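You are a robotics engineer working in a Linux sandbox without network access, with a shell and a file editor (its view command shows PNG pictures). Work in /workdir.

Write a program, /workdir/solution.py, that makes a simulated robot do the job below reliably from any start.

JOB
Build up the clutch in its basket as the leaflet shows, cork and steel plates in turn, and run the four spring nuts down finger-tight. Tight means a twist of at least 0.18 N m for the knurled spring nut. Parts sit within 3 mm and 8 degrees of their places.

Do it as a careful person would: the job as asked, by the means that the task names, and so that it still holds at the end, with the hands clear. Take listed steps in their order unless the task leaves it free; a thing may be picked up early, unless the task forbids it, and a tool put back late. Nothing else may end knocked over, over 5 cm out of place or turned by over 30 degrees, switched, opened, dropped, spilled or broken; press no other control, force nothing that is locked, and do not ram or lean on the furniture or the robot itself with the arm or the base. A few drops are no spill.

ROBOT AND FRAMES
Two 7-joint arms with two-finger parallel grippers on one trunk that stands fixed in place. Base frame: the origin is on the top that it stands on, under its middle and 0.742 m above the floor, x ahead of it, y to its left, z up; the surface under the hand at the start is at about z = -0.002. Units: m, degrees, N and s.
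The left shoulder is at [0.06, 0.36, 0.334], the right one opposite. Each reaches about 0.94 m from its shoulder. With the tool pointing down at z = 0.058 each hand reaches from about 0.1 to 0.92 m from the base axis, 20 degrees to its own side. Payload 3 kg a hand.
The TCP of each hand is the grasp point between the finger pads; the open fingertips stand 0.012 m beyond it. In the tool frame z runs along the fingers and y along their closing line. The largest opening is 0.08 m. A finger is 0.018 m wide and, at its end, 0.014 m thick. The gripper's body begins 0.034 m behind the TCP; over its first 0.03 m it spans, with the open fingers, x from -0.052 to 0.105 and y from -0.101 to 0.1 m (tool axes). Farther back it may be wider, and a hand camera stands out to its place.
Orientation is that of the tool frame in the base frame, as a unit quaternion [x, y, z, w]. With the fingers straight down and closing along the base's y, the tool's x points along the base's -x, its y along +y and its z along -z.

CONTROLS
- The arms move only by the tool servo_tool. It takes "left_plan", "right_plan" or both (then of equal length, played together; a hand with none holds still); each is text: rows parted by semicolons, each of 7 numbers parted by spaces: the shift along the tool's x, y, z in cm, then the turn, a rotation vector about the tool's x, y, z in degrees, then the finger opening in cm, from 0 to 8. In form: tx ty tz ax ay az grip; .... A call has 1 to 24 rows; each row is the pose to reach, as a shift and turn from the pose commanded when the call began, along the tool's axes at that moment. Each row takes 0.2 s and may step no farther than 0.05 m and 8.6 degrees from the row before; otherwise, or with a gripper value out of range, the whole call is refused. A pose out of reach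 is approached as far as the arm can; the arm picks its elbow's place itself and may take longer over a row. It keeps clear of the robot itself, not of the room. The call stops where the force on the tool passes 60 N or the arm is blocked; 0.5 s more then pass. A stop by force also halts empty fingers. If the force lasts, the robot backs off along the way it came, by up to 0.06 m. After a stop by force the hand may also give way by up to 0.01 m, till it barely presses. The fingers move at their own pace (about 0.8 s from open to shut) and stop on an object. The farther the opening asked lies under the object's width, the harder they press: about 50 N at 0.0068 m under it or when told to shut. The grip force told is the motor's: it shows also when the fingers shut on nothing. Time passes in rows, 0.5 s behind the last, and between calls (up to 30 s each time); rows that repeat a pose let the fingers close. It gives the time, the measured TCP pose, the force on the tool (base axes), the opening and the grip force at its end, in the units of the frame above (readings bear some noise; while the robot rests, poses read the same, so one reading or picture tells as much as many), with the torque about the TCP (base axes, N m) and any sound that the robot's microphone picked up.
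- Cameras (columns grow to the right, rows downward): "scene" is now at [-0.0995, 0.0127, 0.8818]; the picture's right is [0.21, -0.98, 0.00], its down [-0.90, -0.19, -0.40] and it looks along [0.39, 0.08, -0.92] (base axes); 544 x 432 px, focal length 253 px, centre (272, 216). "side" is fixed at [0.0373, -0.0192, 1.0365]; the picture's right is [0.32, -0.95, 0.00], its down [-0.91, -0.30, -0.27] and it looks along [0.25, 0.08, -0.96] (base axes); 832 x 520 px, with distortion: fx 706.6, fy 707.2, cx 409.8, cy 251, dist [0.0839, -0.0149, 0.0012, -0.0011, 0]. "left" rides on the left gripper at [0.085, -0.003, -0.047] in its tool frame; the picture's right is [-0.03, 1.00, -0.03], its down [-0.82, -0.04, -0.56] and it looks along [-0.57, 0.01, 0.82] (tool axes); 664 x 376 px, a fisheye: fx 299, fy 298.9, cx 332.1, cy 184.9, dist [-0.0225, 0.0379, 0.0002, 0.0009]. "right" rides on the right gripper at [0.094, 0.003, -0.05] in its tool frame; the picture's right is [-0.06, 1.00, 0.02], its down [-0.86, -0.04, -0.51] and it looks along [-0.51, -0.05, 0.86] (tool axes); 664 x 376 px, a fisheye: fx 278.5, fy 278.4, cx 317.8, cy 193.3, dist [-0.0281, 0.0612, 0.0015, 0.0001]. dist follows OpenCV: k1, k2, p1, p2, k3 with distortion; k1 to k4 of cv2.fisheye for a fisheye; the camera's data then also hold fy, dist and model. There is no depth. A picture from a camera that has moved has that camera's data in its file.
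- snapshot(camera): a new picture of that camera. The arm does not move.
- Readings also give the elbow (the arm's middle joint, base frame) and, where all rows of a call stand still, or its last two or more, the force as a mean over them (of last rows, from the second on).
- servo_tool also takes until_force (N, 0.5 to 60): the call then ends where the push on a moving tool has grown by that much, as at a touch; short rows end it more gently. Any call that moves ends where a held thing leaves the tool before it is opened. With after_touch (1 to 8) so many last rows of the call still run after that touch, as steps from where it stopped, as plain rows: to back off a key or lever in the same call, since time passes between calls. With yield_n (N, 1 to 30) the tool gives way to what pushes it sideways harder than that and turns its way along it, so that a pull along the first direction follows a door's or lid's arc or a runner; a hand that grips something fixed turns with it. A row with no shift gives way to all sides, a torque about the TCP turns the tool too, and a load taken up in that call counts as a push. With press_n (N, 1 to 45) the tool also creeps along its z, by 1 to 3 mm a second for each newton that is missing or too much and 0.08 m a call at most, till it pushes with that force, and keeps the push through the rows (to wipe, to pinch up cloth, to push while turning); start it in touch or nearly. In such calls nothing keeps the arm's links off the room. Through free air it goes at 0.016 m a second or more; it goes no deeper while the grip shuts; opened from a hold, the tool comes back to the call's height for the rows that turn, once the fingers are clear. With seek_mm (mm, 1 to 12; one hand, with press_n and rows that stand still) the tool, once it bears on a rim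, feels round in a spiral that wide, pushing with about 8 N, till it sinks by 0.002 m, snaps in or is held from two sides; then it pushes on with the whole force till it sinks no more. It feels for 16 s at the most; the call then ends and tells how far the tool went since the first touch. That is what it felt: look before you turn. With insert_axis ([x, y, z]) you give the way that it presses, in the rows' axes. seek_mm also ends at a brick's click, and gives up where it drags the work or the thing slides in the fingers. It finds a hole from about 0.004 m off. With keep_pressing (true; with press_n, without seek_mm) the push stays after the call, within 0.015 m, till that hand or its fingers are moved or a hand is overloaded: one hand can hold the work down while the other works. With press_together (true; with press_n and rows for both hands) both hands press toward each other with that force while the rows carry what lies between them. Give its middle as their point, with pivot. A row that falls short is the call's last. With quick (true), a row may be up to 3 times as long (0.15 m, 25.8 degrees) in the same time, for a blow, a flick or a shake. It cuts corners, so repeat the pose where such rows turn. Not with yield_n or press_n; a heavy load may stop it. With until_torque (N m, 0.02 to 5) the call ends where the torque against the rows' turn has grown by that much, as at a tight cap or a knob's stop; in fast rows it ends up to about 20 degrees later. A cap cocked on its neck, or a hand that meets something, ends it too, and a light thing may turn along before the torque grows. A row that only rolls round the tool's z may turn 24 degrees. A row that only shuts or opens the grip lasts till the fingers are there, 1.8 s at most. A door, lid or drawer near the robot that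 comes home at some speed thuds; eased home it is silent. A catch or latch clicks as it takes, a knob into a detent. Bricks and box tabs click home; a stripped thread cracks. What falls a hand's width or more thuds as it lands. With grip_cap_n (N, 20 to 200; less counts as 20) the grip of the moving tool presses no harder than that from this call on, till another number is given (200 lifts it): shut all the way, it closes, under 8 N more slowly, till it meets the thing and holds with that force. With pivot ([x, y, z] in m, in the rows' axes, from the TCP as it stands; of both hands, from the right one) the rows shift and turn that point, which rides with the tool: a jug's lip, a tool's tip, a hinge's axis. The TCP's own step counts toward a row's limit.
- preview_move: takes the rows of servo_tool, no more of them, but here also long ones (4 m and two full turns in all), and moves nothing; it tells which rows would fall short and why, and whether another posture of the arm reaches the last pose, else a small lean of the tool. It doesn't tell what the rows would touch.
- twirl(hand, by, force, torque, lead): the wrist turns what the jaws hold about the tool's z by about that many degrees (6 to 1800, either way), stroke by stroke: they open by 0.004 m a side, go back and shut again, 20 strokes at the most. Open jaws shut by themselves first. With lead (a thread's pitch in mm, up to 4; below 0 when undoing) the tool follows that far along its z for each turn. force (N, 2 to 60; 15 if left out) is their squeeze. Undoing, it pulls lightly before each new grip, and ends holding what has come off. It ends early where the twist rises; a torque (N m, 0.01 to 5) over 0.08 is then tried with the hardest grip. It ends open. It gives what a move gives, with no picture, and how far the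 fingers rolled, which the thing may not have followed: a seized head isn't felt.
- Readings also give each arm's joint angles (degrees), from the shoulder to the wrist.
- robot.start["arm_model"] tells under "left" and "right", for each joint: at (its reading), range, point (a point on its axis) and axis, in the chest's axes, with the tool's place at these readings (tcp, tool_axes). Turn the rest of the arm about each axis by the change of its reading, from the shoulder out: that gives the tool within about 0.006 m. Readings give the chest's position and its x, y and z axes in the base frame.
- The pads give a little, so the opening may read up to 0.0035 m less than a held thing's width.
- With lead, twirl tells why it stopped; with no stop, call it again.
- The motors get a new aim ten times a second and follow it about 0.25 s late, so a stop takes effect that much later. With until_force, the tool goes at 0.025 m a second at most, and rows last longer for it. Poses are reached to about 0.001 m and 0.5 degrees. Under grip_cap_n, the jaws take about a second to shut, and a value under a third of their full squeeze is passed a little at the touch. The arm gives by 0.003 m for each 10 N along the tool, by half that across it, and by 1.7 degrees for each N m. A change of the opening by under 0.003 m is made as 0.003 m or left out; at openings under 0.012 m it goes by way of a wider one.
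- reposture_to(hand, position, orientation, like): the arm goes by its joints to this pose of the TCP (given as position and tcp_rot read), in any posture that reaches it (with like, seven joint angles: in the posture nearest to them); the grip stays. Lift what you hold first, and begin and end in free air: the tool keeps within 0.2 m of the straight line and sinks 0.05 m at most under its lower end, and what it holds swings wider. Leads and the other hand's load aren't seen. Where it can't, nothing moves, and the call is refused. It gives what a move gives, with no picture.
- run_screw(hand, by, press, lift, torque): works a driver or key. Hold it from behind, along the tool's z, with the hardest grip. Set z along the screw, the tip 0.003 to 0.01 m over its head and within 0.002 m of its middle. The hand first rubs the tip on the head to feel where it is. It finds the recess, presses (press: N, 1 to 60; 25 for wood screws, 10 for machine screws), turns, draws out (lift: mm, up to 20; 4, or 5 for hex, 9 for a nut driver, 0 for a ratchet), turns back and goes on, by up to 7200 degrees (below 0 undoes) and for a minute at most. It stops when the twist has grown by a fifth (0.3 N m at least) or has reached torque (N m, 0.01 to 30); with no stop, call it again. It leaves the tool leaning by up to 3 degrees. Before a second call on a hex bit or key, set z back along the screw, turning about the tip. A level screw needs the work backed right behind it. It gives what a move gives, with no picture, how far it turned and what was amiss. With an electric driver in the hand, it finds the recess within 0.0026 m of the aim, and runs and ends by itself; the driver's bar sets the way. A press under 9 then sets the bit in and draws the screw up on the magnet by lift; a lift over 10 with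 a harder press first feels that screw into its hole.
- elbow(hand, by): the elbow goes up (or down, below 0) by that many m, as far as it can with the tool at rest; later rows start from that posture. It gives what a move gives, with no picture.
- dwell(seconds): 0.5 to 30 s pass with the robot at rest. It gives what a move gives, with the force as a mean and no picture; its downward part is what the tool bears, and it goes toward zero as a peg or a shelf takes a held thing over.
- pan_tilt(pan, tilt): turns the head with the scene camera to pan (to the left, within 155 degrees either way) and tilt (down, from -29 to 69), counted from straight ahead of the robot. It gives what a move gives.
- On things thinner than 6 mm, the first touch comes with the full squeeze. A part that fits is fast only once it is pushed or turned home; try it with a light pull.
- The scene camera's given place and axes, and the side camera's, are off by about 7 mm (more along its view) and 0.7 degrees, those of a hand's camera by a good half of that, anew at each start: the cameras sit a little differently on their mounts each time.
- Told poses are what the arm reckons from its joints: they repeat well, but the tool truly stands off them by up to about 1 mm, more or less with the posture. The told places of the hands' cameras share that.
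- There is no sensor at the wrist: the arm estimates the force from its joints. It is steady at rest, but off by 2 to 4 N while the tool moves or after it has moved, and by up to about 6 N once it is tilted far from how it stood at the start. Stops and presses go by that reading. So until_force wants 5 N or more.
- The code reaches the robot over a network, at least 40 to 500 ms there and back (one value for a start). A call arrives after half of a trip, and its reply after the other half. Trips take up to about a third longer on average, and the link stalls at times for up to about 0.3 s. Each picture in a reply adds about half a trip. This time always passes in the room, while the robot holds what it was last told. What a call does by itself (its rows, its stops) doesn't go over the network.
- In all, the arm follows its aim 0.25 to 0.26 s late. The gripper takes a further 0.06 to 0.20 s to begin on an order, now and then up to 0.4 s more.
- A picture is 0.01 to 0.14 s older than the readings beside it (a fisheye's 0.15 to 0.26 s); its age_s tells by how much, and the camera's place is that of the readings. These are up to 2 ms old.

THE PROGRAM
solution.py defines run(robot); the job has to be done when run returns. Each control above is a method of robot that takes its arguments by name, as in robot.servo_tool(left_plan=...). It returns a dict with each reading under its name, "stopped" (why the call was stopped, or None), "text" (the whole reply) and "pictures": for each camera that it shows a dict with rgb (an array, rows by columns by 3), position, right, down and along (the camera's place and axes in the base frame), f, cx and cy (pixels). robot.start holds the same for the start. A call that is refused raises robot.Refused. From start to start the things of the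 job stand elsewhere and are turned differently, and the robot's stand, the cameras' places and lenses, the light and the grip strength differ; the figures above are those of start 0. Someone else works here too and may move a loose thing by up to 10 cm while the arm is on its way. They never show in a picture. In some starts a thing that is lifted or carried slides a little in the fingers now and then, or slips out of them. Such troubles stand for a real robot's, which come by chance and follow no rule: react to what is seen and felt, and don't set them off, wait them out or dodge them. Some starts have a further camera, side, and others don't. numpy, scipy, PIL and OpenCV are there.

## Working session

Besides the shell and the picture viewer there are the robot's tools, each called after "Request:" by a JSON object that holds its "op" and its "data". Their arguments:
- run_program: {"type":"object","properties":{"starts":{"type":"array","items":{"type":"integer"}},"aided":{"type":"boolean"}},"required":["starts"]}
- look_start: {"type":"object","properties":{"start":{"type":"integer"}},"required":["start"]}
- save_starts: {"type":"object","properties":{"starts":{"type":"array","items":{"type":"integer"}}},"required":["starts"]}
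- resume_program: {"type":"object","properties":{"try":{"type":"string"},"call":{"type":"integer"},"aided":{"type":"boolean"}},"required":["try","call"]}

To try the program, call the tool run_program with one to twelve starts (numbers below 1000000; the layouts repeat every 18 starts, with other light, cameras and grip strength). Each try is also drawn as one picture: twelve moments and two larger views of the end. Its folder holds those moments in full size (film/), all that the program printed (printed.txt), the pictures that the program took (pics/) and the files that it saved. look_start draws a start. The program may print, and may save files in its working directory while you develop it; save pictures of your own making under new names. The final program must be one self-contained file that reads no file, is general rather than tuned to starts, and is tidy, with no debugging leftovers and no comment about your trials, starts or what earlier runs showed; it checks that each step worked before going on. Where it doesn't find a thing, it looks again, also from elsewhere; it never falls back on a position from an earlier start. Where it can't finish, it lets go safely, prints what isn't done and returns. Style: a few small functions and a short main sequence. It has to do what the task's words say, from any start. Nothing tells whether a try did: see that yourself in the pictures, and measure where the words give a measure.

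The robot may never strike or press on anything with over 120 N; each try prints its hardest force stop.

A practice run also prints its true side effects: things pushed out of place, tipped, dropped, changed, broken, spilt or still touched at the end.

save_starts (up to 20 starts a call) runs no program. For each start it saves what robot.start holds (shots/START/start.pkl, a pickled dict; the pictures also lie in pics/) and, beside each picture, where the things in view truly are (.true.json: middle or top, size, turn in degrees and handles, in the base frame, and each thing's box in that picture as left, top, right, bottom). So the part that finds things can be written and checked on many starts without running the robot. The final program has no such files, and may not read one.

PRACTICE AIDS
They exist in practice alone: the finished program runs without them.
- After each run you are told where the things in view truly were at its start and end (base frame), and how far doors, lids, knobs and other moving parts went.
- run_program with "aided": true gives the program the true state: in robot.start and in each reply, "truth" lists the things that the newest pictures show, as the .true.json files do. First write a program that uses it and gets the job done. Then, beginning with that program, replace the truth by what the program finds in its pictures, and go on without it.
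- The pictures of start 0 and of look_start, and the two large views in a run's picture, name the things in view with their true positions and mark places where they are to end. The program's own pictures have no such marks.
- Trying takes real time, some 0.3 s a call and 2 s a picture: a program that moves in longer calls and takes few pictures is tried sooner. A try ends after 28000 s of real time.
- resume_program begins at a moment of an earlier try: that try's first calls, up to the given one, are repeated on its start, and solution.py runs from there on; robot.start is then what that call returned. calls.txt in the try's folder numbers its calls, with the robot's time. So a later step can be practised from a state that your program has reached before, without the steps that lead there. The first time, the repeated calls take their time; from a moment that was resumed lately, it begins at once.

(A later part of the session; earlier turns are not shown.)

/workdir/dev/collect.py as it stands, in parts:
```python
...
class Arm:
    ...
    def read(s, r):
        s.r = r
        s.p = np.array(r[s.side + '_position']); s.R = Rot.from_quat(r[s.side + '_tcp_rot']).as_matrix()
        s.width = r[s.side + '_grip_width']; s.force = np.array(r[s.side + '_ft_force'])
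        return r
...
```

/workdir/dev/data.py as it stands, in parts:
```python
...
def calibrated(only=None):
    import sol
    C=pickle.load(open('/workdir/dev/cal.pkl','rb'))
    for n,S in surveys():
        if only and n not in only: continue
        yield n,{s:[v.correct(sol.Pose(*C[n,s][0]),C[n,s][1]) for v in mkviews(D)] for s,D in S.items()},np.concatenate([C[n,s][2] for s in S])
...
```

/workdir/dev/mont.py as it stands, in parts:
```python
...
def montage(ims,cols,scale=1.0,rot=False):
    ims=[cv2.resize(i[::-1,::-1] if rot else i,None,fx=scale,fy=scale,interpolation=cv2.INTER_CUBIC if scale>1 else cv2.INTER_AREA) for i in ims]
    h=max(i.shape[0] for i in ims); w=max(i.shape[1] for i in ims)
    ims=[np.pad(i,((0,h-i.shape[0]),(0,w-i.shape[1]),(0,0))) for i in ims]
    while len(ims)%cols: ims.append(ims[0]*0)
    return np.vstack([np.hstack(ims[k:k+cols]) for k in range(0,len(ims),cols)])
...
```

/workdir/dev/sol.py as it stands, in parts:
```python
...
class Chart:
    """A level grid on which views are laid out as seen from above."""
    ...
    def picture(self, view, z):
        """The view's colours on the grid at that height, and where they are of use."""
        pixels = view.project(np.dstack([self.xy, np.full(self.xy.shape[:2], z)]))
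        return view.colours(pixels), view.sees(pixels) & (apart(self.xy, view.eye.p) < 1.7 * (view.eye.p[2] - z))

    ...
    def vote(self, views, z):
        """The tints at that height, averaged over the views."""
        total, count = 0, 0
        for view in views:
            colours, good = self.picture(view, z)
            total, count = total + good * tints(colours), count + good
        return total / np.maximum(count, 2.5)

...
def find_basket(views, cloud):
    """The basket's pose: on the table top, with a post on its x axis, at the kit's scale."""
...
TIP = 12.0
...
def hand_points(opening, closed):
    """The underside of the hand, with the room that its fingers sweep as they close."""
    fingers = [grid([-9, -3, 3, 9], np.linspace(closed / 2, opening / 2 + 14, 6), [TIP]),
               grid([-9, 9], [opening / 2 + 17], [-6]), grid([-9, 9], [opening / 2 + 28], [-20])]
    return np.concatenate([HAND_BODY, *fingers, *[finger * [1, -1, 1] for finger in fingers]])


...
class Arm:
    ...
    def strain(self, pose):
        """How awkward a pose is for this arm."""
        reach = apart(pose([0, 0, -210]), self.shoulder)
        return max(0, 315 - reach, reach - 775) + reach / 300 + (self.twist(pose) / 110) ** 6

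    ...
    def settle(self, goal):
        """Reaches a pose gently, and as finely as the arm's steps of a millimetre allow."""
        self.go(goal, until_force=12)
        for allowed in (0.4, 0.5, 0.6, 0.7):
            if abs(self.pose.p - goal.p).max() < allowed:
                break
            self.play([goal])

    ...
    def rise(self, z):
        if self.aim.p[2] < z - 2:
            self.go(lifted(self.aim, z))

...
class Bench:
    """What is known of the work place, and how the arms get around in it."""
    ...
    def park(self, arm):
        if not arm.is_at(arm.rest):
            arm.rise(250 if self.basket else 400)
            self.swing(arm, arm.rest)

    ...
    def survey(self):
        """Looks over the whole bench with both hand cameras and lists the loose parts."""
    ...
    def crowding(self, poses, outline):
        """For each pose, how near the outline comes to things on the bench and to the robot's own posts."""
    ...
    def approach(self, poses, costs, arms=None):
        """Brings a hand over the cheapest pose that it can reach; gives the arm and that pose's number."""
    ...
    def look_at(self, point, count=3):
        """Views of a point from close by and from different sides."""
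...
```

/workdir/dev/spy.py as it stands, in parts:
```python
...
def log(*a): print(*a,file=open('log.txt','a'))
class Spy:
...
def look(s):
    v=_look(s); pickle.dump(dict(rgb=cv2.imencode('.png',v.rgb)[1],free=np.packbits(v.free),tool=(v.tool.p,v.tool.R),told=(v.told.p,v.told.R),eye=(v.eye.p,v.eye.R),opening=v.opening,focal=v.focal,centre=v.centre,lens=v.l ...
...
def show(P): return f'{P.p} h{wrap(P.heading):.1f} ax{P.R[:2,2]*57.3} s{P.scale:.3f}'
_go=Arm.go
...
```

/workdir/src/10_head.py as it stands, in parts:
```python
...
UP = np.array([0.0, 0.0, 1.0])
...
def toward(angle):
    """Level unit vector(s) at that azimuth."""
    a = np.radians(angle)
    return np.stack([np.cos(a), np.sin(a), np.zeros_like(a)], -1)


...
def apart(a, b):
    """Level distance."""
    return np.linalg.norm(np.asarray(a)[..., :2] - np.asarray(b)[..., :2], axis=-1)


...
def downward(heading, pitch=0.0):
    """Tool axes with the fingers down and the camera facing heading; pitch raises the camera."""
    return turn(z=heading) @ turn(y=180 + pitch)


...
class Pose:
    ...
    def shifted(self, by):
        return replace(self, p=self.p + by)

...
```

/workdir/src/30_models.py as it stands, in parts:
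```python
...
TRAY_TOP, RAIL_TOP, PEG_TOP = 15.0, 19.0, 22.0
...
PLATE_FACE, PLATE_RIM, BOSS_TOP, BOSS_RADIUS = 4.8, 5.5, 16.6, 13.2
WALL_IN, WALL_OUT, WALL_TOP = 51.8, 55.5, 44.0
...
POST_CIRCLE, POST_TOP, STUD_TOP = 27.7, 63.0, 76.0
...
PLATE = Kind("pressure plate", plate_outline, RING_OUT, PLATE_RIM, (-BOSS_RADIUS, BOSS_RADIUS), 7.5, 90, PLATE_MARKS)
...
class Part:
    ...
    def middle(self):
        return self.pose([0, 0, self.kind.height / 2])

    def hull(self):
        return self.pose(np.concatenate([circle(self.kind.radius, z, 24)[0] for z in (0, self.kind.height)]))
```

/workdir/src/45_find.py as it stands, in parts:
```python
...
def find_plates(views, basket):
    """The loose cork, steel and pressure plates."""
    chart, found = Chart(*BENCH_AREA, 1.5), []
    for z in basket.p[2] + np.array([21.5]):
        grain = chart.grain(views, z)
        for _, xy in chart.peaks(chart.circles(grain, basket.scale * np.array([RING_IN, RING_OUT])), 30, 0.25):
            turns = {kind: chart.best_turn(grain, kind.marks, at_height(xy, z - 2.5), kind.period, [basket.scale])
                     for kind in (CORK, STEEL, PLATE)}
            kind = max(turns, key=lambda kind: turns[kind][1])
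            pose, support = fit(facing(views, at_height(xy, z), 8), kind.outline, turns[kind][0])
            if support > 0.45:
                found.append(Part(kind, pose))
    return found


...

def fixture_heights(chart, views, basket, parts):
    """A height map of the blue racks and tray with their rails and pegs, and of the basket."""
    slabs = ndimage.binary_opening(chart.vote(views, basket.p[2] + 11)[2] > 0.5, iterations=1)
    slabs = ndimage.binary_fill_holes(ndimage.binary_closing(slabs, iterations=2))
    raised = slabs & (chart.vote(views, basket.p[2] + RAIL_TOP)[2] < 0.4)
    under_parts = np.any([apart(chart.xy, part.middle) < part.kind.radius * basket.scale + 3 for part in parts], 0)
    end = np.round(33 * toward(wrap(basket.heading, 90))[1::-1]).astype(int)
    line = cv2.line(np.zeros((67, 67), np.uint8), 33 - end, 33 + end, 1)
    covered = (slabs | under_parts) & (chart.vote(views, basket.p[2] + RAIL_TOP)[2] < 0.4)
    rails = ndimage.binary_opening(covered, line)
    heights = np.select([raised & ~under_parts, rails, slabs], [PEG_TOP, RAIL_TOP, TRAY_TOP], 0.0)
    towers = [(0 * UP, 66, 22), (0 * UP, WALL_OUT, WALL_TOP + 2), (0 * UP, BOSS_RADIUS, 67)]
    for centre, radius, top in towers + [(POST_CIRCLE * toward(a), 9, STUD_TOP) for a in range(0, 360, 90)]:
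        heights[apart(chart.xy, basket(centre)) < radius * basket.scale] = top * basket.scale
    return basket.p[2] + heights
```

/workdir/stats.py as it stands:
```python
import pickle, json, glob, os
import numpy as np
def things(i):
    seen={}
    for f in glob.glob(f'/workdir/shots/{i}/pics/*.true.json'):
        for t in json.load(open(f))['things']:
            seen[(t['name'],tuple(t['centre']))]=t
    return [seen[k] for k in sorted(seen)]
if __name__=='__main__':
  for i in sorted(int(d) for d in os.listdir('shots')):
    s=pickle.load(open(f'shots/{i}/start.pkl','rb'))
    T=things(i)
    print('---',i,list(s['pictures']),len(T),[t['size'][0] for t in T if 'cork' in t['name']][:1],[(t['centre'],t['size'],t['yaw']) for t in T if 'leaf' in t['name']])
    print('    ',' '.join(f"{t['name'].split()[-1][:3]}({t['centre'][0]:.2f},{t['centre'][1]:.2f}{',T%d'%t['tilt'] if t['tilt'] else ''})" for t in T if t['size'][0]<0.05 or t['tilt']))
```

```bash
cd /workdir && cat src/50_arm.py src/60_bench.py dev/spy.py dev/build.sh dev/data.py
```

```text
# ---------------------------------------------------------------- arms

TIP = 12.0
WIDE_OPEN = 80.0


def grid(xs, ys, zs):
    return np.array(list(itertools.product(xs, ys, zs)), float)


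HAND_BODY = np.concatenate([grid(np.linspace(-30, 30, 7), np.linspace(-101, 101, 21), [-34]),
                            grid([-52, -41], np.linspace(-40, 40, 9), [-56]),
                            grid(np.linspace(40, 103, 8), np.linspace(-20, 20, 5), [-42])])


def hand_points(opening, closed):
    """The underside of the hand, with the room that its fingers sweep as they close."""
    fingers = [grid([-9, -3, 3, 9], np.linspace(closed / 2, opening / 2 + 14, 6), [TIP]),
               grid([-9, 9], [opening / 2 + 17], [-6]), grid([-9, 9], [opening / 2 + 28], [-20])]
    return np.concatenate([HAND_BODY, *fingers, *[finger * [1, -1, 1] for finger in fingers]])


def lifted(pose, z):
    return replace(pose, p=at_height(pose.p, max(z, pose.p[2])))


class OutOfReach(Trouble):
    """The arm fell short of a pose."""


class Arm:
    def __init__(self, robot, side):
        self.robot, self.side = robot, side
        self.sign = 1 if side == "left" else -1
        self.shoulder = np.array([60.0, 360.0 * self.sign, 0.0])
        self.rest = Pose(np.array([270.0, 620.0 * self.sign, 380.0]), downward(45 * self.sign))
        self.grip, self.optics, self.load = WIDE_OPEN, None, None
        self.call(lambda: robot.start)

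    def call(self, control, **arguments):
        """Uses a control that moves the arm; gives the reason if it stopped early."""
        try:
            reply = control(**arguments)
        except self.robot.Refused as refusal:
            raise OutOfReach(str(refusal)) from refusal
        self.aim = self.pose = Pose(np.array(reply[f"{self.side}_position"]) * 1000,
                                    Rotation.from_quat(reply[f"{self.side}_tcp_rot"]).as_matrix())
        self.opening = reply[f"{self.side}_grip_width"] * 1000
        self.joints = np.array(reply[f"{self.side}_joint angles"])
        return reply.get("stopped")

    def plan(self, poses):
        steps = [self.aim.inverse() @ pose for pose in poses]
        rows = [(*step.p / 10, *turn_of(step.R), self.grip / 10) for step in steps]
        return {f"{self.side}_plan": "; ".join(" ".join(f"{value:.4f}" for value in row) for row in rows)}

    def play(self, poses, **options):
        """Runs through the poses; gives the reason if the robot stopped on the way.

        Rows count from the commanded pose, which is not told, so aim keeps an estimate of it.
        """
        for first in range(0, len(poses), 24):
            *_, meant = batch = poses[first:first + 24]
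            stopped = self.call(self.robot.servo_tool, **self.plan(batch), **options)
            if self.load and self.opening < 3:
                lost, self.load = self.load, None
                raise Trouble(f"the {lost.kind.name} slipped out")
            if stopped or not self.is_at(meant):
                return stopped
            self.aim = Pose(meant.p + 0.35 * (self.pose.p - meant.p), meant.R @ turn(*0.35 * turn_of(meant.R.T @ self.pose.R)))
        return None

    def is_at(self, goal):
        return np.linalg.norm(self.pose.p - goal.p) < 5 and angle_between(self.pose, goal) < 2.5

    def twist(self, pose):
        """How far the wrist is rolled from the middle of its range."""
        return wrap(pose.heading - azimuth(pose.p - self.shoulder) + 45 * self.sign)

    def strain(self, pose):
        """How awkward a pose is for this arm."""
        reach = apart(pose([0, 0, -210]), self.shoulder)
        return max(0, 315 - reach, reach - 775) + reach / 300 + (self.twist(pose) / 110) ** 6

    def route(self, start, goal):
        """Poses up to the goal that keep off the arm's own base and within the wrist's range."""
        ends = start, goal
        headings = [azimuth(e.p - self.shoulder) - 45 * self.sign + self.twist(e) for e in ends]
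        leans = [turn_of(downward(h).T @ e.R) for h, e in zip(headings, ends)]
        nearest = min(320, *[apart(e.p, self.shoulder) for e in ends])
        swing = np.hypot(np.ptp(headings), np.linalg.norm(leans[1] - leans[0]))
        count = int(max(np.linalg.norm(goal.p - start.p) / (18 if self.load else 28), swing / 7)) + 2
        poses = []
        for p, heading, lean in zip(*[np.linspace(*pair, count)[1:] for pair in ([start.p, goal.p], headings, leans)]):
            push = max(0, nearest - apart(p, self.shoulder)) * toward(azimuth(p - self.shoulder))
            poses.append(Pose(p + push, downward(heading) @ turn(*lean)))
        return poses

    def reaches(self, goal):
        return "fall short" not in self.robot.preview_move(**self.plan([goal]))["text"]

    def go(self, goal, **options):
        stopped = self.play(self.route(self.aim, goal), **options)
        if stopped:
            raise Trouble(stopped)
        if not self.is_at(goal):
            raise OutOfReach(f"the {self.side} hand fell short")

    def reposture(self, goal):
        """Goes to a pose with the elbow upright; over many moves it wanders off."""
        like = [-azimuth(goal.p - self.shoulder), 10, 0, 140, 0, 30, self.twist(goal) - 45 * self.sign]
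        self.call(self.robot.reposture_to, hand=self.side, position=(goal.p / 1000).tolist(),
                  orientation=Rotation.from_matrix(goal.R).as_quat().tolist(), like=[float(angle) for angle in like])

    def settle(self, goal):
        """Reaches a pose gently, and as finely as the arm's steps of a millimetre allow."""
        self.go(goal, until_force=12)
        for allowed in (0.4, 0.5, 0.6, 0.7):
            if abs(self.pose.p - goal.p).max() < allowed:
                break
            self.play([goal])

    def feel(self, z):
        """Sinks to that height or until it touches; gives how far above it the hand stays."""
        count = int(np.clip((self.aim.p[2] - z) / 1.5, 1, 24))
        self.play([replace(self.aim, p=p) for p in np.linspace(self.aim.p, at_height(self.aim.p, z), count + 1)[1:]], until_force=7)
        return self.pose.p[2] - z

    def rise(self, z):
        if self.aim.p[2] < z - 2:
            self.go(lifted(self.aim, z))

    def jaws(self, opening, **options):
        self.grip = float(np.clip(opening, 0, WIDE_OPEN))
        self.play([self.aim] * 2, **options)

    def look(self):
        view = View(self.robot.snapshot(camera=self.side)["pictures"][self.side], self.pose, self.opening)
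        return view.correct(*self.optics) if self.optics else view


# ---------------------------------------------------------------- the bench

# Places and hand angles (x, y, z, heading, pitch) from which the left arm overlooks the bench.
TOUR = [(380, 320, 250, 0, 22), (340, 200, 220, 70, 10), (300, 80, 250, 0, 15), (330, 30, 200, -150, 5),
        (300, 0, 220, -90, 0), (280, -200, 220, -90, 10), (330, 30, 160, 0, -15), (280, 50, 150, -45, 5),
        (280, 50, 150, 45, 5)]


class Bench:
    """What is known of the work place, and how the arms get around in it."""

    def __init__(self, robot):
        self.arms = [Arm(robot, "left"), Arm(robot, "right")]
        self.chart = Chart(*BENCH_AREA, 2)
        self.basket = self.leaflet = self.fixtures = None
        self.parts = []

    @property
    def clear_height(self):
        return self.basket([0, 0, STUD_TOP])[2] + 40

    def park(self, arm):
        if not arm.is_at(arm.rest):
            arm.rise(250 if self.basket else 400)
            self.swing(arm, arm.rest)

    def swing(self, arm, goal):
        """A move through free air, by the joints if the straight way is barred."""
        try:
            arm.go(goal)
            if max(abs(arm.joints[[2, 4]])) < 35:
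                return
        except OutOfReach:
            pass
        high = lifted(goal, goal.p[2] + 70 * (goal.p[2] < 200))
        arm.play(arm.route(arm.aim, lifted(arm.aim, min(high.p[2], 260))))
        arm.reposture(high)
        arm.go(goal)

    def travel(self, arm, goal):
        """Takes the hand over the goal, passing high enough to keep off the leaflet."""
        self.park(self.other(arm))
        outline = np.concatenate([HAND_BODY, arm.load.hull()]) if arm.load else HAND_BODY
        for z in self.clear_height + np.array([0, 40, 90, 150]):
            if all(self.leaflet.gap(pose(outline)).min() > 15 for pose in arm.route(lifted(arm.aim, z), lifted(goal, z))):
                break
        arm.rise(z)
        self.swing(arm, lifted(goal, z))
        if z > self.clear_height:
            arm.go(lifted(goal, self.clear_height), until_force=12)

    def other(self, arm):
        return self.arms[arm is self.arms[0]]

    def survey(self):
        """Looks over the whole bench with both hand cameras and lists the loose parts."""
        views, clouds = [], []
        for arm in self.arms[::-1]:
            self.park(self.other(arm))
            self.park(arm)
            arm.grip, taken = WIDE_OPEN, []
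            for x, y, z, heading, pitch in TOUR:
                self.swing(arm, Pose(np.array([x, y * arm.sign, z], float), downward(heading * arm.sign, pitch)))
                taken.append(arm.look())
            if not arm.optics:
                *arm.optics, cloud = calibrate(taken)
                taken = [view.correct(*arm.optics) for view in taken]
                clouds.append(cloud)
            views += taken
        if not self.basket:
            self.basket = find_basket(views, np.concatenate(clouds))
            self.leaflet = Leaflet(np.concatenate(clouds), self.basket)
        self.take_stock(views)

    def take_stock(self, views):
        plates = find_plates(views, self.basket)
        for view in views:
            view.hide(self.basket(join(circle(57, WALL_TOP, 16), circle(60, 15, 16))[0]))
        spots = [spot for spot in find_spots(views, self.basket) if not self.leaflet.covers(spot.middle)
                 and all(apart(spot.middle, plate.middle) > 55 for plate in plates)]
        self.parts = sorted(plates + spots, key=lambda part: apart(part.middle, self.basket.p))
        self.fixtures = fixture_heights(self.chart, views, self.basket, self.parts)

    def crowding(self, poses, outline):
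        """For each pose, how near the outline comes to things on the bench and to the robot's own posts."""
        heights = self.fixtures.copy()
        for part in self.parts:
            covered = apart(self.chart.xy, part.middle) < apart(part.hull(), part.middle).max() + 1
            heights[covered] = np.maximum(heights[covered], part.hull()[:, 2].max())
        points = np.array([pose(outline) for pose in poses])
        cost = 3 * np.maximum(12 - self.leaflet.gap(points).min(1), 0)
        for size, weight in ((1, 8), (3, 2), (5, 0.7), (9, 0.2)):
            depth = ndimage.maximum_filter(heights, size)[self.chart.cells(points)] + 1 - points[..., 2]
            cost += weight * np.clip(depth.max(1), 0, 6)
        for post, room in [(arm.shoulder, 190) for arm in self.arms] + [((30, 0), 100)]:
            cost += 0.1 * np.maximum(room - apart(points, post).min(1), 0)
        return cost

    def approach(self, poses, costs, arms=None):
        """Brings a hand over the cheapest pose that it can reach; gives the arm and that pose's number."""
        arms = arms or self.arms
        table = np.array([costs + [arm.strain(pose) for pose in poses] + arm.is_at(arm.rest) for arm in arms])
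        for _ in range(10):
            which, number = np.unravel_index(np.argmin(table), table.shape)
            try:
                self.travel(arms[which], poses[number])
                if arms[which].reaches(poses[number]):
                    return arms[which], number
            except OutOfReach:
                pass
            table[which] += [30 * np.exp(-angle_between(pose, poses[number]) / 25) for pose in poses]
        raise Trouble("no hand gets there")

    def look_at(self, point, count=3):
        """Views of a point from close by and from different sides."""
        poses = [Pose(at_height(point - 10 * toward(heading), max(self.clear_height, point[2] + 70)), downward(heading))
                 for heading in range(0, 360, 15)]
        costs, views, arms = self.crowding(poses, HAND_BODY), [], None
        for _ in range(count):
            for arm in self.arms:
                arm.grip = WIDE_OPEN
            arm, number = self.approach(poses, costs, arms)
            views.append(arm.look())
            away = np.array([angle_between(pose, poses[number]) for pose in poses])
            costs, arms = costs + np.maximum(70 - away, 0) / 2 + away / 100, [arm]
        return views



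# ---- dev only
import pickle,time,traceback
np.set_printoptions(precision=2,suppress=True,linewidth=200)
def log(*a): print(*a,file=open('log.txt','a'))
class Spy:
    def __init__(s,robot): s.robot=robot; s.start=robot.start; s.Refused=robot.Refused; s.n=0; s.pics=0; s.truth=robot.start.get('truth')
    def __getattr__(s,name):
        def call(**k):
            r=getattr(s.robot,name)(**k); s.n+=1; s.last=r
            if r.get('truth'): s.truth=r['truth']
            side=k.get('hand') or ('left' if 'left_plan' in k else 'right')
            o={a:b for a,b in k.items() if 'plan' not in a and a not in ('hand','position','orientation','like')}
            if name=='snapshot': s.pics+=1; log(f'  #{s.n} pic {s.pics}',k['camera'])
            elif side+'_position' in r and name!='preview_move':
                P=Pose(np.array(r[side+'_position'])*1000,Rotation.from_quat(r[side+'_tcp_rot']).as_matrix())
                log(f'  #{s.n} t{r["time"]:.0f}',name[:5],side[0],o or '',P.p,'h%.1f'%wrap(P.heading),turn_of(downward(P.heading).T@P.R)[:2],'F',r[side+'_ft_force'],'Mz',r[side+'_moment'][2],'w%.1f'%(r[side+'_grip_width']*1000),r[side+'_grip_force'],np.round(r[side+'_joint angles']).astype(int),(r.get('stopped') or '').split('): ')[-1][:160].split('; the comm')[0],[l for l in r['text'].split('\n') if 'sound' in l or 'heard' in l] or '')
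                if name=='twirl' or 'seek_mm' in k: log('     ',{a:b for a,b in r.items() if not a.startswith(('left','right','chest','head','text','truth','pictures'))}, [l for l in r['text'].split('\n') if not l.startswith(('left','right','chest','head','time'))])
            else: log(f'  #{s.n}',name,r['text'][:200])
            return r
        return call
_look=Arm.look
def look(s):
    v=_look(s); pickle.dump(dict(rgb=cv2.imencode('.png',v.rgb)[1],free=np.packbits(v.free),tool=(v.tool.p,v.tool.R),told=(v.told.p,v.told.R),eye=(v.eye.p,v.eye.R),opening=v.opening,focal=v.focal,centre=v.centre,lens=v.lens,side=s.side,truth=s.robot.truth,cal=bool(s.optics)),open('v%03d.pkl'%s.robot.pics,'wb')); return v
Arm.look=look
def show(P): return f'{P.p} h{wrap(P.heading):.1f} ax{P.R[:2,2]*57.3} s{P.scale:.3f}'
_go=Arm.go
def go(s,goal):
    try: _go(s,goal)
    except Trouble:
        steps=[s.aim.inverse()@p for p in s.route(goal)[:24]]
        log('SHORT',show(goal),s.robot.last.get(s.side+'_joint angles'))
        log(s.robot.preview_move(**{s.side+'_plan':'; '.join(' '.join('%.4f'%v for v in (*q.p/10,*turn_of(q.R),s.grip/10)) for q in steps)})['text'][:600]); raise
Arm.go=go
#!/bin/sh
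cd /workdir; cat src/*.py > dev/sol.py; cat dev/sol.py $@ > solution.py
import glob,pickle,re,json,sys
import numpy as np
sys.path.insert(0,'/workdir')
from stats import things
def surveys():
    for f in sorted(glob.glob('/workdir/runs/00[78]_*/survey.pkl')):
        yield int(re.search(r'start(\d+)',f).group(1)), pickle.load(open(f,'rb'))
import cv2
from mont import montage
np.set_printoptions(precision=2,suppress=True,linewidth=170)
def mkviews(D):
    import sol
    return [sol.View(d['pic'],sol.Pose(d['p']*1000,d['R']),d['w']*1000) for d in D]
def calibrated(only=None):
    import sol
    C=pickle.load(open('/workdir/dev/cal.pkl','rb'))
    for n,S in surveys():
        if only and n not in only: continue
        yield n,{s:[v.correct(sol.Pose(*C[n,s][0]),C[n,s][1]) for v in mkviews(D)] for s,D in S.items()},np.concatenate([C[n,s][2] for s in S])
def overlay(view,outline,pose,size=400,pad=1.25,label=None):
    P,T=outline(pose.inverse()(view.eye.p)); uv=view.project(pose(P))
    c=(uv.max(0)+uv.min(0))/2; h=np.ptp(uv,axis=0).max()*pad/2+3; k=size/2/h
    M=np.array([[-k,0,size/2+k*c[0]],[0,-k,size/2+k*c[1]]])
    im=cv2.warpAffine(view.rgb,M,(size,size),flags=cv2.INTER_CUBIC)[:,:,::-1].copy()
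    for p,ok in zip(uv@M[:,:2].T+M[:,2],view.sees(uv)): cv2.circle(im,tuple(int(x) for x in np.round(p*8)),9,(0,255,0) if ok else (255,0,255),-1,cv2.LINE_AA,3)
    if label: cv2.putText(im,label,(3,13),0,.42,(0,0,0),3); cv2.putText(im,label,(3,13),0,.42,(0,255,255),1)
    return im
def loadview(f):
    import sol
    d=pickle.load(open(f,'rb')); v=object.__new__(sol.View)
    v.rgb=cv2.imdecode(d['rgb'],1); v.free=np.unpackbits(d['free'])[:v.rgb.size//3].reshape(v.rgb.shape[:2])
    for k in ('tool','told','eye'): setattr(v,k,sol.Pose(*d[k]))
    for k in ('opening','focal','centre','lens','side','truth','cal'): setattr(v,k,d[k])
    return v
def V(run,k): return loadview('/workdir/runs/%s/v%03d.pkl'%(run,k))
```

```bash
cd /workdir && cat dev/t6.py && cat stats.py && cat dev/mont.py && cat dev/test3.py | head -80
```

```text
from data import *
from sol import *
import time
ims=[]
for n,VV,cloud in calibrated():
    views=VV['left']+VV['right']; t0=time.time()
    b=object.__new__(Bench); b.chart=Chart(*BENCH_AREA,2); b.basket=find_basket(views,cloud); b.leaflet=Leaflet(cloud,b.basket); b.take_stock(views)
    print(n,round(wrap(b.basket.heading),1),''.join(p.kind.name[0].upper() if p.kind.marks else 'sn'[p.kind is NUT] for p in b.parts),round(time.time()-t0,1))
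    im=cv2.applyColorMap(np.clip((b.fixtures-b.basket.p[2])*9,0,255).astype(np.uint8),cv2.COLORMAP_TURBO)
    for p in b.parts: cv2.circle(im,tuple(int(c) for c in b.chart.cells(p.middle)[::-1]),int(p.kind.radius/2*b.basket.scale),(255,255,255),1)
    if n in (0,21,33,37,4,26): ims.append(im[::-1,::-1])
cv2.imwrite('/workdir/v/a.png',montage(ims,3))
import pickle, json, glob, os
import numpy as np
def things(i):
    seen={}
    for f in glob.glob(f'/workdir/shots/{i}/pics/*.true.json'):
        for t in json.load(open(f))['things']:
            seen[(t['name'],tuple(t['centre']))]=t
    return [seen[k] for k in sorted(seen)]
if __name__=='__main__':
  for i in sorted(int(d) for d in os.listdir('shots')):
    s=pickle.load(open(f'shots/{i}/start.pkl','rb'))
    T=things(i)
    print('---',i,list(s['pictures']),len(T),[t['size'][0] for t in T if 'cork' in t['name']][:1],[(t['centre'],t['size'],t['yaw']) for t in T if 'leaf' in t['name']])
    print('    ',' '.join(f"{t['name'].split()[-1][:3]}({t['centre'][0]:.2f},{t['centre'][1]:.2f}{',T%d'%t['tilt'] if t['tilt'] else ''})" for t in T if t['size'][0]<0.05 or t['tilt']))
import sys,pickle,cv2,numpy as np
def load(f):
    if f.endswith('.pkl'): return pickle.load(open(f,'rb'))['pic']['rgb'][:,:,::-1].copy()
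    return cv2.imread(f)
def montage(ims,cols,scale=1.0,rot=False):
    ims=[cv2.resize(i[::-1,::-1] if rot else i,None,fx=scale,fy=scale,interpolation=cv2.INTER_CUBIC if scale>1 else cv2.INTER_AREA) for i in ims]
    h=max(i.shape[0] for i in ims); w=max(i.shape[1] for i in ims)
    ims=[np.pad(i,((0,h-i.shape[0]),(0,w-i.shape[1]),(0,0))) for i in ims]
    while len(ims)%cols: ims.append(ims[0]*0)
    return np.vstack([np.hstack(ims[k:k+cols]) for k in range(0,len(ims),cols)])
if __name__=='__main__':
    out,cols,scale,rot=sys.argv[1:5]
    cv2.imwrite(out,montage([load(f) for f in sys.argv[5:]],int(cols),float(scale),int(rot)))
def run(robot):
    robot=Spy(robot); arms=[Arm(robot,'right'),Arm(robot,'left')]
    st=pickle.load(open('/workdir/runs/011_start0/state.pkl','rb')); B=Pose(*st['B']); s=B.scale
    for A in arms: o=st['optics'][A.side]; A.optics=(Pose(o[0],o[1]),o[2])
    jobs=[('b',(424,56,-2),None),('s',(315,118,-2),0),('s',(407,-6,-2),90),('s',(228,-325,-2),180),('n',(386,147,-2),0),('n',(373,-75,13),180),('n',(439,120,-2),90)]
    try:
        A=arms[1]
        for k,(c,p,a) in enumerate(jobs[4:5]+[('n',(373,-75,13),90)]):
            out,top,depth,r={'b':(button_outline,20,8,9.3),'s':(spring_outline,20,10,7.75),'n':(nut_outline,11,6.5,8.4)}[c]
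            P=Pose(np.array(p,float),np.eye(3),s); log('=====',c); V=[]
            h0=0
            A.grip=80; A.rise(160); A.straighten()
            for h in (h0-45,h0+45):
                G=gaze(P.p+10*UP,h,150); A.go(replace(G,p=at_height(G.p,130))); A.go(G); V.append(A.look())
            P2,sup=fit(V,out,P,spin=0,grow=.03); log('fit',P2.p-P.p,P2.scale,sup); P=replace(P2,scale=s)
            G=Pose(at_height(P.p,p[2]+top*s-depth+TIP),downward(h0)); A.grip=2*r+12
            A.go(G.shifted(60*UP)); A.settle(G.shifted(20*UP)); v=A.look(); P2,sup=fit([v],out,P,shift=(3,3,.2),spin=0); log('close',P2.p-P.p,sup)
            A.feel((G.p-A.aim.p)*UP); A.jaws(0,grip_cap_n=30 if c=='s' else 200); held=A.pose.inverse()@P; A.rise(130)
            S=B(POST_CIRCLE*toward(a)) if a is not None else B.p
            hd=B.heading+{None:-45,0:0,90:-90,180:0}[a]
            R=downward(hd)@held.R
            mouth={'b':56.6,'s':76,'n':76}[c]*s
            A.go(Pose(S+130*UP,R,s)@held.inverse()); A.straighten(); v=A.look()
            Q,sup=fit([v],out,A.pose@held,shift=(2,2,.3),spin=0); log('held',held.p,(A.pose.inverse()@Q).p,sup)
            A.settle(Pose(S+(mouth+4)*UP,R,s)@held.inverse()); A.look(); truth(robot,B.p)
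            t=A.feel(-UP*{'b':18,'s':40,'n':12}[c],step=1.5); log('touch',t,'bottom',((A.pose@held).p-S)/s)
            if c=='n':
                A.look(); truth(robot,S)
                for by in (360,1800,1800,1800,1800):
                    r=A.read(robot.twirl(hand=A.side,by=by,lead=1.0,torque=.25)); A.aim=A.pose; A.grip=A.opening; A.look(); log([t for t in robot.truth if 'nut' in t['name'] and apart(np.array(t['centre'])*1000,S)<20])
                    if A.pose.p[2]<B.p[2]+63+4.5+TIP-1: break
            else: A.jaws(A.opening+7)
            A.rise(130); A.grip=80
            A.go(gaze(B.p+55*UP,A.pose.heading,165)); A.look(); truth(robot,B.p)
    except Exception: log(traceback.format_exc()); print('FAILED')
```

View /workdir/start0/pics/000_side.png

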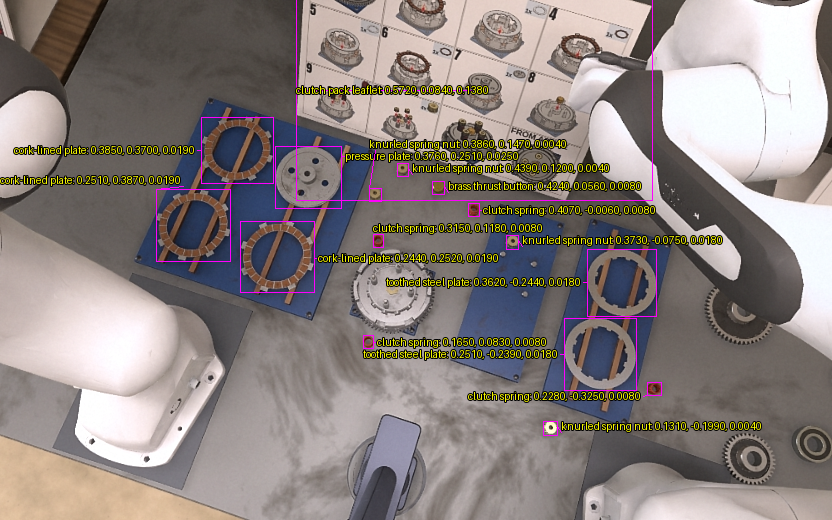

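```bash
cd /workdir/dev && sh build.sh && cat > t7.py <<'E'
from data import *
from sol import *
ims=[]
for n,VV,cloud in calibrated([0,21,33]):
    views=VV['left']+VV['right']
    B=find_basket(views,cloud); ch=Chart((120,-480),(500,500),2)
    acc=0;cnt=0
    for v in views:
        c,g=ch.picture(v,B.p[2]+19); w=g/np.linalg.norm(np.dstack([ch.xy-v.eye.p[:2],np.full(g.shape,v.eye.p[2])]),axis=-1)**4; acc=acc+c*w[...,None]; cnt=cnt+w
    im=np.clip(acc/np.maximum(cnt,1e-20)[...,None],0,255).astype(np.uint8)[::-1,::-1,::-1]
    w,r,b=ch.vote(views,B.p[2]+19)
    ims+= [im,(np.dstack([b,w,r])*255).astype(np.uint8)[::-1,::-1]]
cv2.imwrite('/workdir/v/a.png',montage(ims,2,1.7))
E
python t7.py
```

```text
(no output)
```

View /workdir/v/a.png

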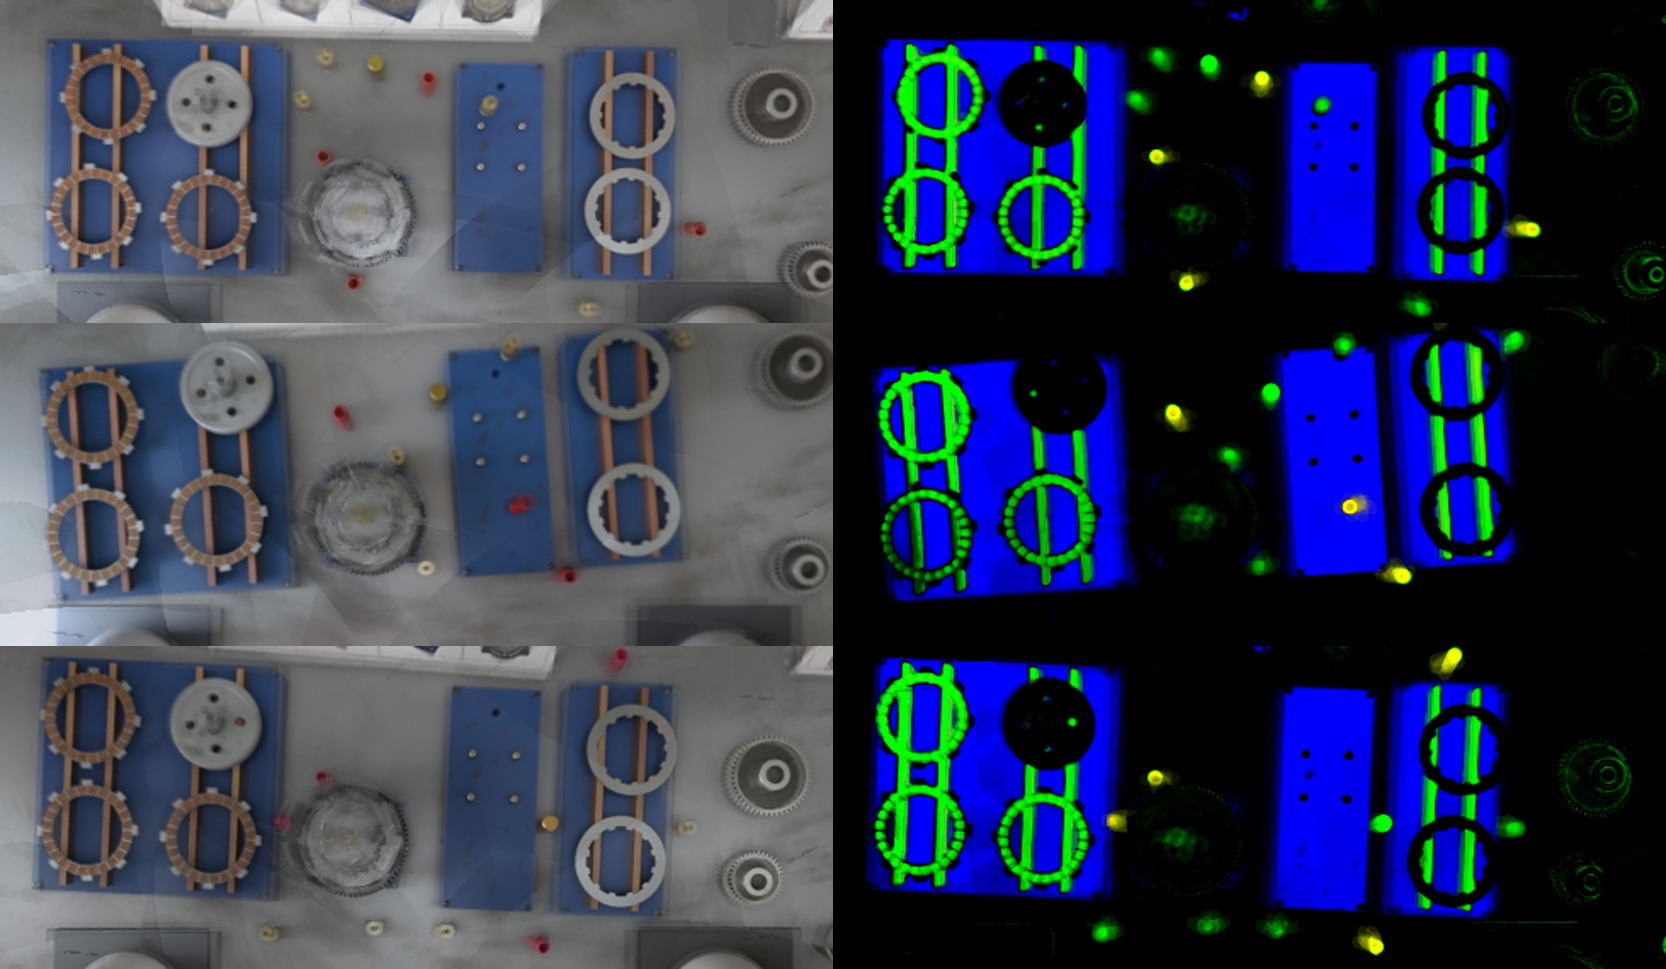

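```bash
cd /workdir && df -h . | tail -1 && du -sh runs && python - <<'E'
import re
p='src/45_find.py'; s=open(p).read()
a=s.index('def fixture_heights')
s=s[:a]+'''def fixture_heights(chart, views, basket, parts):
    """A height map of the blue racks and tray with their rails and pegs, and of the basket."""
    slabs = ndimage.binary_opening(chart.vote(views, basket.p[2] + 12)[2] > 0.6).astype(np.uint8)
    for border in cv2.findContours(slabs, cv2.RETR_EXTERNAL, cv2.CHAIN_APPROX_SIMPLE)[0]:
        cv2.fillConvexPoly(slabs, cv2.convexHull(border), 1)
    bare = ndimage.binary_erosion(slabs, iterations=4) & ~np.any([part.covers(chart.xy, 2.5) for part in parts], 0)
    warm, _, blue = chart.vote(views, basket.p[2] + RAIL_TOP)
    heights = np.select([bare & (warm > 0.4), bare & (warm + blue < 0.3), slabs > 0], [RAIL_TOP, PEG_TOP, TRAY_TOP], 0.0)
    towers = [(0 * UP, 66, 22), (0 * UP, WALL_OUT, WALL_TOP + 2), (0 * UP, BOSS_RADIUS, 67)]
    for centre, radius, top in towers + [(POST_CIRCLE * toward(a), 9, STUD_TOP) for a in range(0, 360, 90)]:
        heights[apart(chart.xy, basket(centre)) < radius * basket.scale] = top * basket.scale
    return basket.p[2] + heights


'''
s=s.replace('''            if support > 0.45:
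''','''            if support > 0.45 and apart(pose.p, basket.p) > 60:
''')
open(p,'w').write(s)
p='src/30_models.py'; s=open(p).read()
s=s.rstrip('\n')+'''

    def covers(self, points, margin):
        """Which points lie under or over it."""
        distance = apart(points, self.middle)
        return (distance > self.kind.span[0] * self.pose.scale - margin) & (distance < apart(self.hull(), self.middle).max() + margin)


'''
open(p,'w').write(s)
p='src/60_bench.py'; s=open(p).read()
s=s.replace('covered = apart(self.chart.xy, part.middle) < apart(part.hull(), part.middle).max() + 1','covered = part.covers(self.chart.xy, 1)')
open(p,'w').write(s)
p='dev/spy.py'; s=open(p).read()
a=s.index('_go=Arm.go')
s=s[:a]+'''_go=Arm.go
def go(s,goal,**k):
    try: _go(s,goal,**k)
    except OutOfReach:
        log('SHORT',s.side,show(goal)); raise
Arm.go=go
'''
open(p,'w').write(s)
E
cd dev && sh build.sh && python t6.py
```

```text
/dev/vda        252G  2.4G   79G   3% /
685M	runs
0 179.1 ssnnsCnnnPnnnnSCCnSnnns 5.4
2 175.7 nnssCnsPnnsSCnSCn 5.3
4 173.0 ssnnnnCPnnsnnSCCnSs 5.5
19 2.7 snnnsssnCPnnnSCCnSn 5.4
21 3.9 nnsnnsCPsnnSCSCsnn 5.3
23 4.0 nnnsnCPnsnnCSCsSnnnnns 5.2
24 1.1 nssnsnnCnnsPnnSCCS 4.9
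26 173.3 nssnnCnPnnCSSsCnnnsn 5.2
28 4.8 nnsssCnnPnnSCnSnnCnnsn 5.2
29 2.2 snssCsnnnPnnnnSCCnSnnnn 5.1
30 -0.6 nsssnnCnsPnnSCSnCnn 5.4
32 175.4 nnnsCsnPssCSCnSnsnssnnn 5.3
33 177.6 ssnnnCPnnsnnCSnCnnSnsnn 5.2
35 175.9 ssnnnsCPnsnnSCnnnSCnnnnn 5.0
37 2.3 snnnsssCnPnnnSCCnSn 5.6
```

View /workdir/v/a.png

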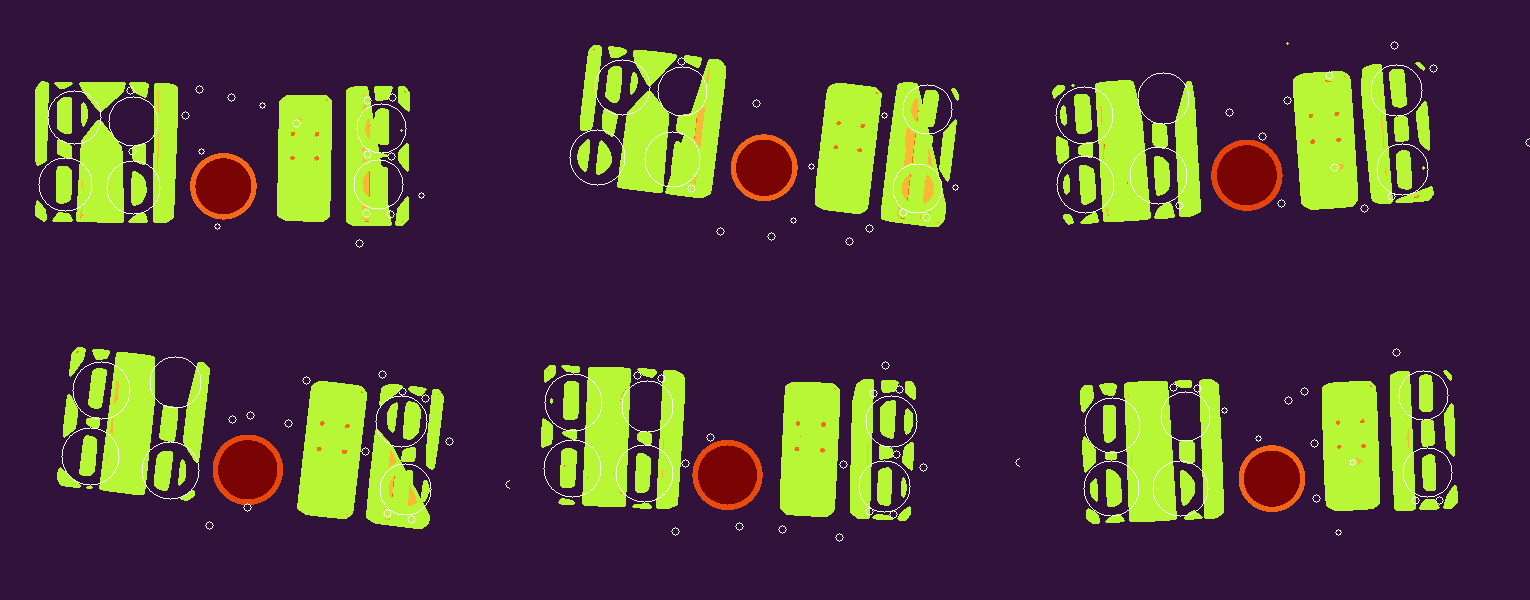

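```bash
cd /workdir && python - <<'E'
p='src/45_find.py'; s=open(p).read()
a=s.index('    slabs = ndimage.binary_opening(chart.vote'); b=s.index('    towers =')
s=s[:a]+'''    warm, _, blue = chart.vote(views, basket.p[2] + 12)
    slabs = warm + blue > 0.6
    warm, _, blue = chart.vote(views, basket.p[2] + RAIL_TOP)
    pegs = ndimage.binary_closing(blue > 0.6, iterations=3) & (warm + blue < 0.3)
    covered = np.any([part.covers(chart.xy, 3) for part in parts], 0)
    heights = np.select([covered, pegs, warm > 0.6, slabs], [0.0, PEG_TOP, RAIL_TOP, TRAY_TOP], 0.0)
'''+s[b:]
open(p,'w').write(s)
E
cd dev && sh build.sh && python t6.py >/dev/null
```

```text
(no output)
```

View /workdir/v/a.png

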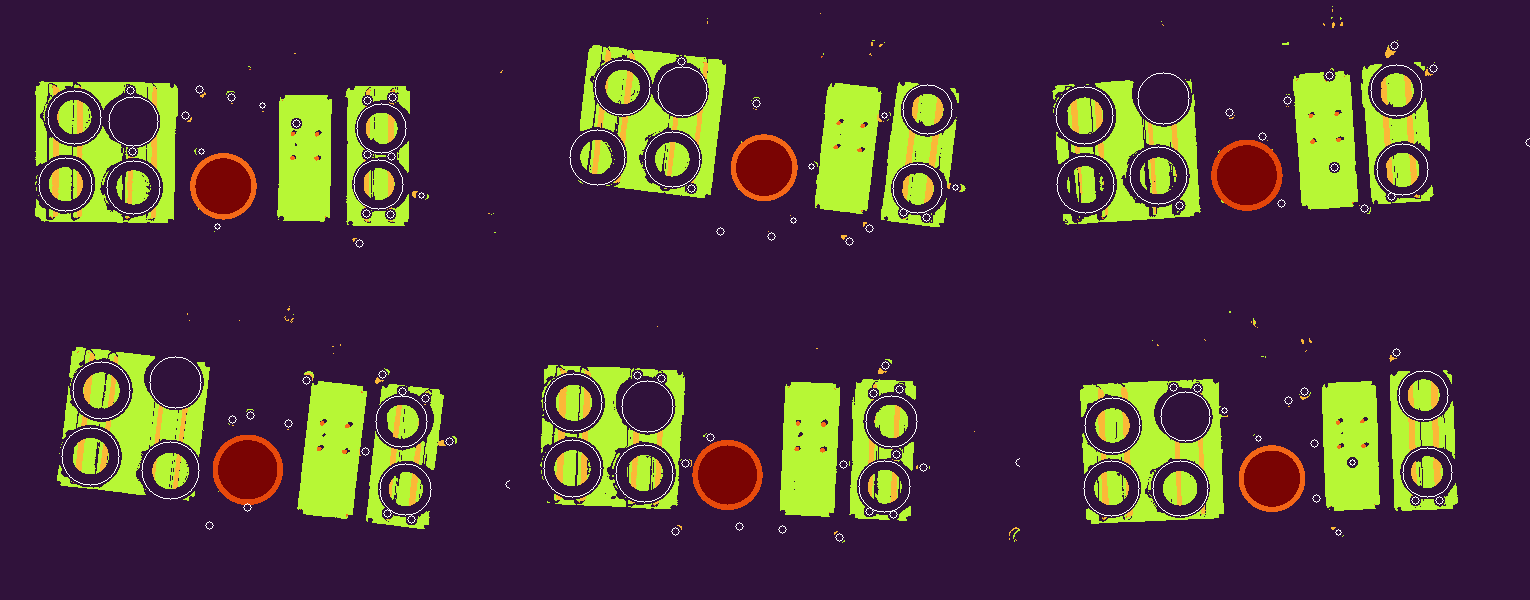

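```bash
cd /workdir && python - <<'E'
p='src/45_find.py'; s=open(p).read()
a=s.index('    warm, _, blue = chart.vote(views, basket.p[2] + 12)'); b=s.index('    towers =')
s=s[:a]+'''    covered = np.any([part.covers(chart.xy, 3) for part in parts], 0)
    smeared = np.any([part.covers(chart.xy, 20) for part in parts if not part.kind.marks], 0)
    warm, _, blue = chart.vote(views, basket.p[2] + RAIL_TOP)
    pegs = ndimage.binary_closing(blue > 0.6, iterations=3) & (warm + blue < 0.3) & ~covered
    rails = (warm > 0.5) & ~covered & ~smeared
    slabs = ndimage.binary_closing(chart.vote(views, basket.p[2] + 12)[2] > 0.5, iterations=2)
    heights = np.select([pegs, rails, slabs], [PEG_TOP, RAIL_TOP, TRAY_TOP], 0.0)
'''+s[b:]
open(p,'w').write(s)
E
cat > dev/test5.py <<'E'
def grasps(part):
    k=part.kind; s=part.pose.scale; out=[]
    for a in np.arange(0,360,k.period)+45*(k is PLATE):
        p=part.pose(np.mean(k.span)*toward(a)+k.level*UP)+TIP*UP
        for f in ((90,-90) if k.span[0]>0 else (90,)): out.append(Pose(p,downward(part.pose.heading+a+f)))
    return out
def run(robot):
    robot=Spy(robot); b=Bench(robot)
    try:
        b.survey(); log('basket',show(b.basket))
        pickle.dump(dict(B=(b.basket.p,b.basket.R,b.basket.scale)),open('state.pkl','wb'))
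        plates=[p for p in b.parts if p.kind.marks]
        b.parts=[p for p in b.parts if p.kind.marks or all(apart(p.middle,q.middle)>75 or abs(p.middle[1]-q.middle[1])>45 for q in plates)]
        for part in sorted(b.parts,key=lambda p:-p.middle[1]):
            log('=====',part.kind.name,part.middle,'firstpic',robot.pics+1)
            try:
                V=b.look_at(part.middle,2 if part.kind.marks else 3)
                b.parts.remove(part); G=grasps(part); w=part.kind.width*b.basket.scale
                costs=b.crowding(G,hand_points(w+10,w)); b.parts.append(part)
                for a in b.arms: a.grip=w+10
                arm,k=b.approach(G,costs); log('GRASP',arm.side,show(G[k]),costs[k],costs.min(),arm.strain(G[k]))
                arm.settle(G[k].shifted(28*UP)); arm.look(); arm.rise(b.clear_height)
            except Trouble as e: log('TROUBLE',e); print('TROUBLE',part.kind.name,part.middle,str(e)[:60])
        for a in b.arms: b.park(a)
    except Exception: log(traceback.format_exc()); print('FAILED')
E
sh dev/build.sh dev/spy.py dev/test5.py && python -c "import solution"
```

```text
(no output)
```

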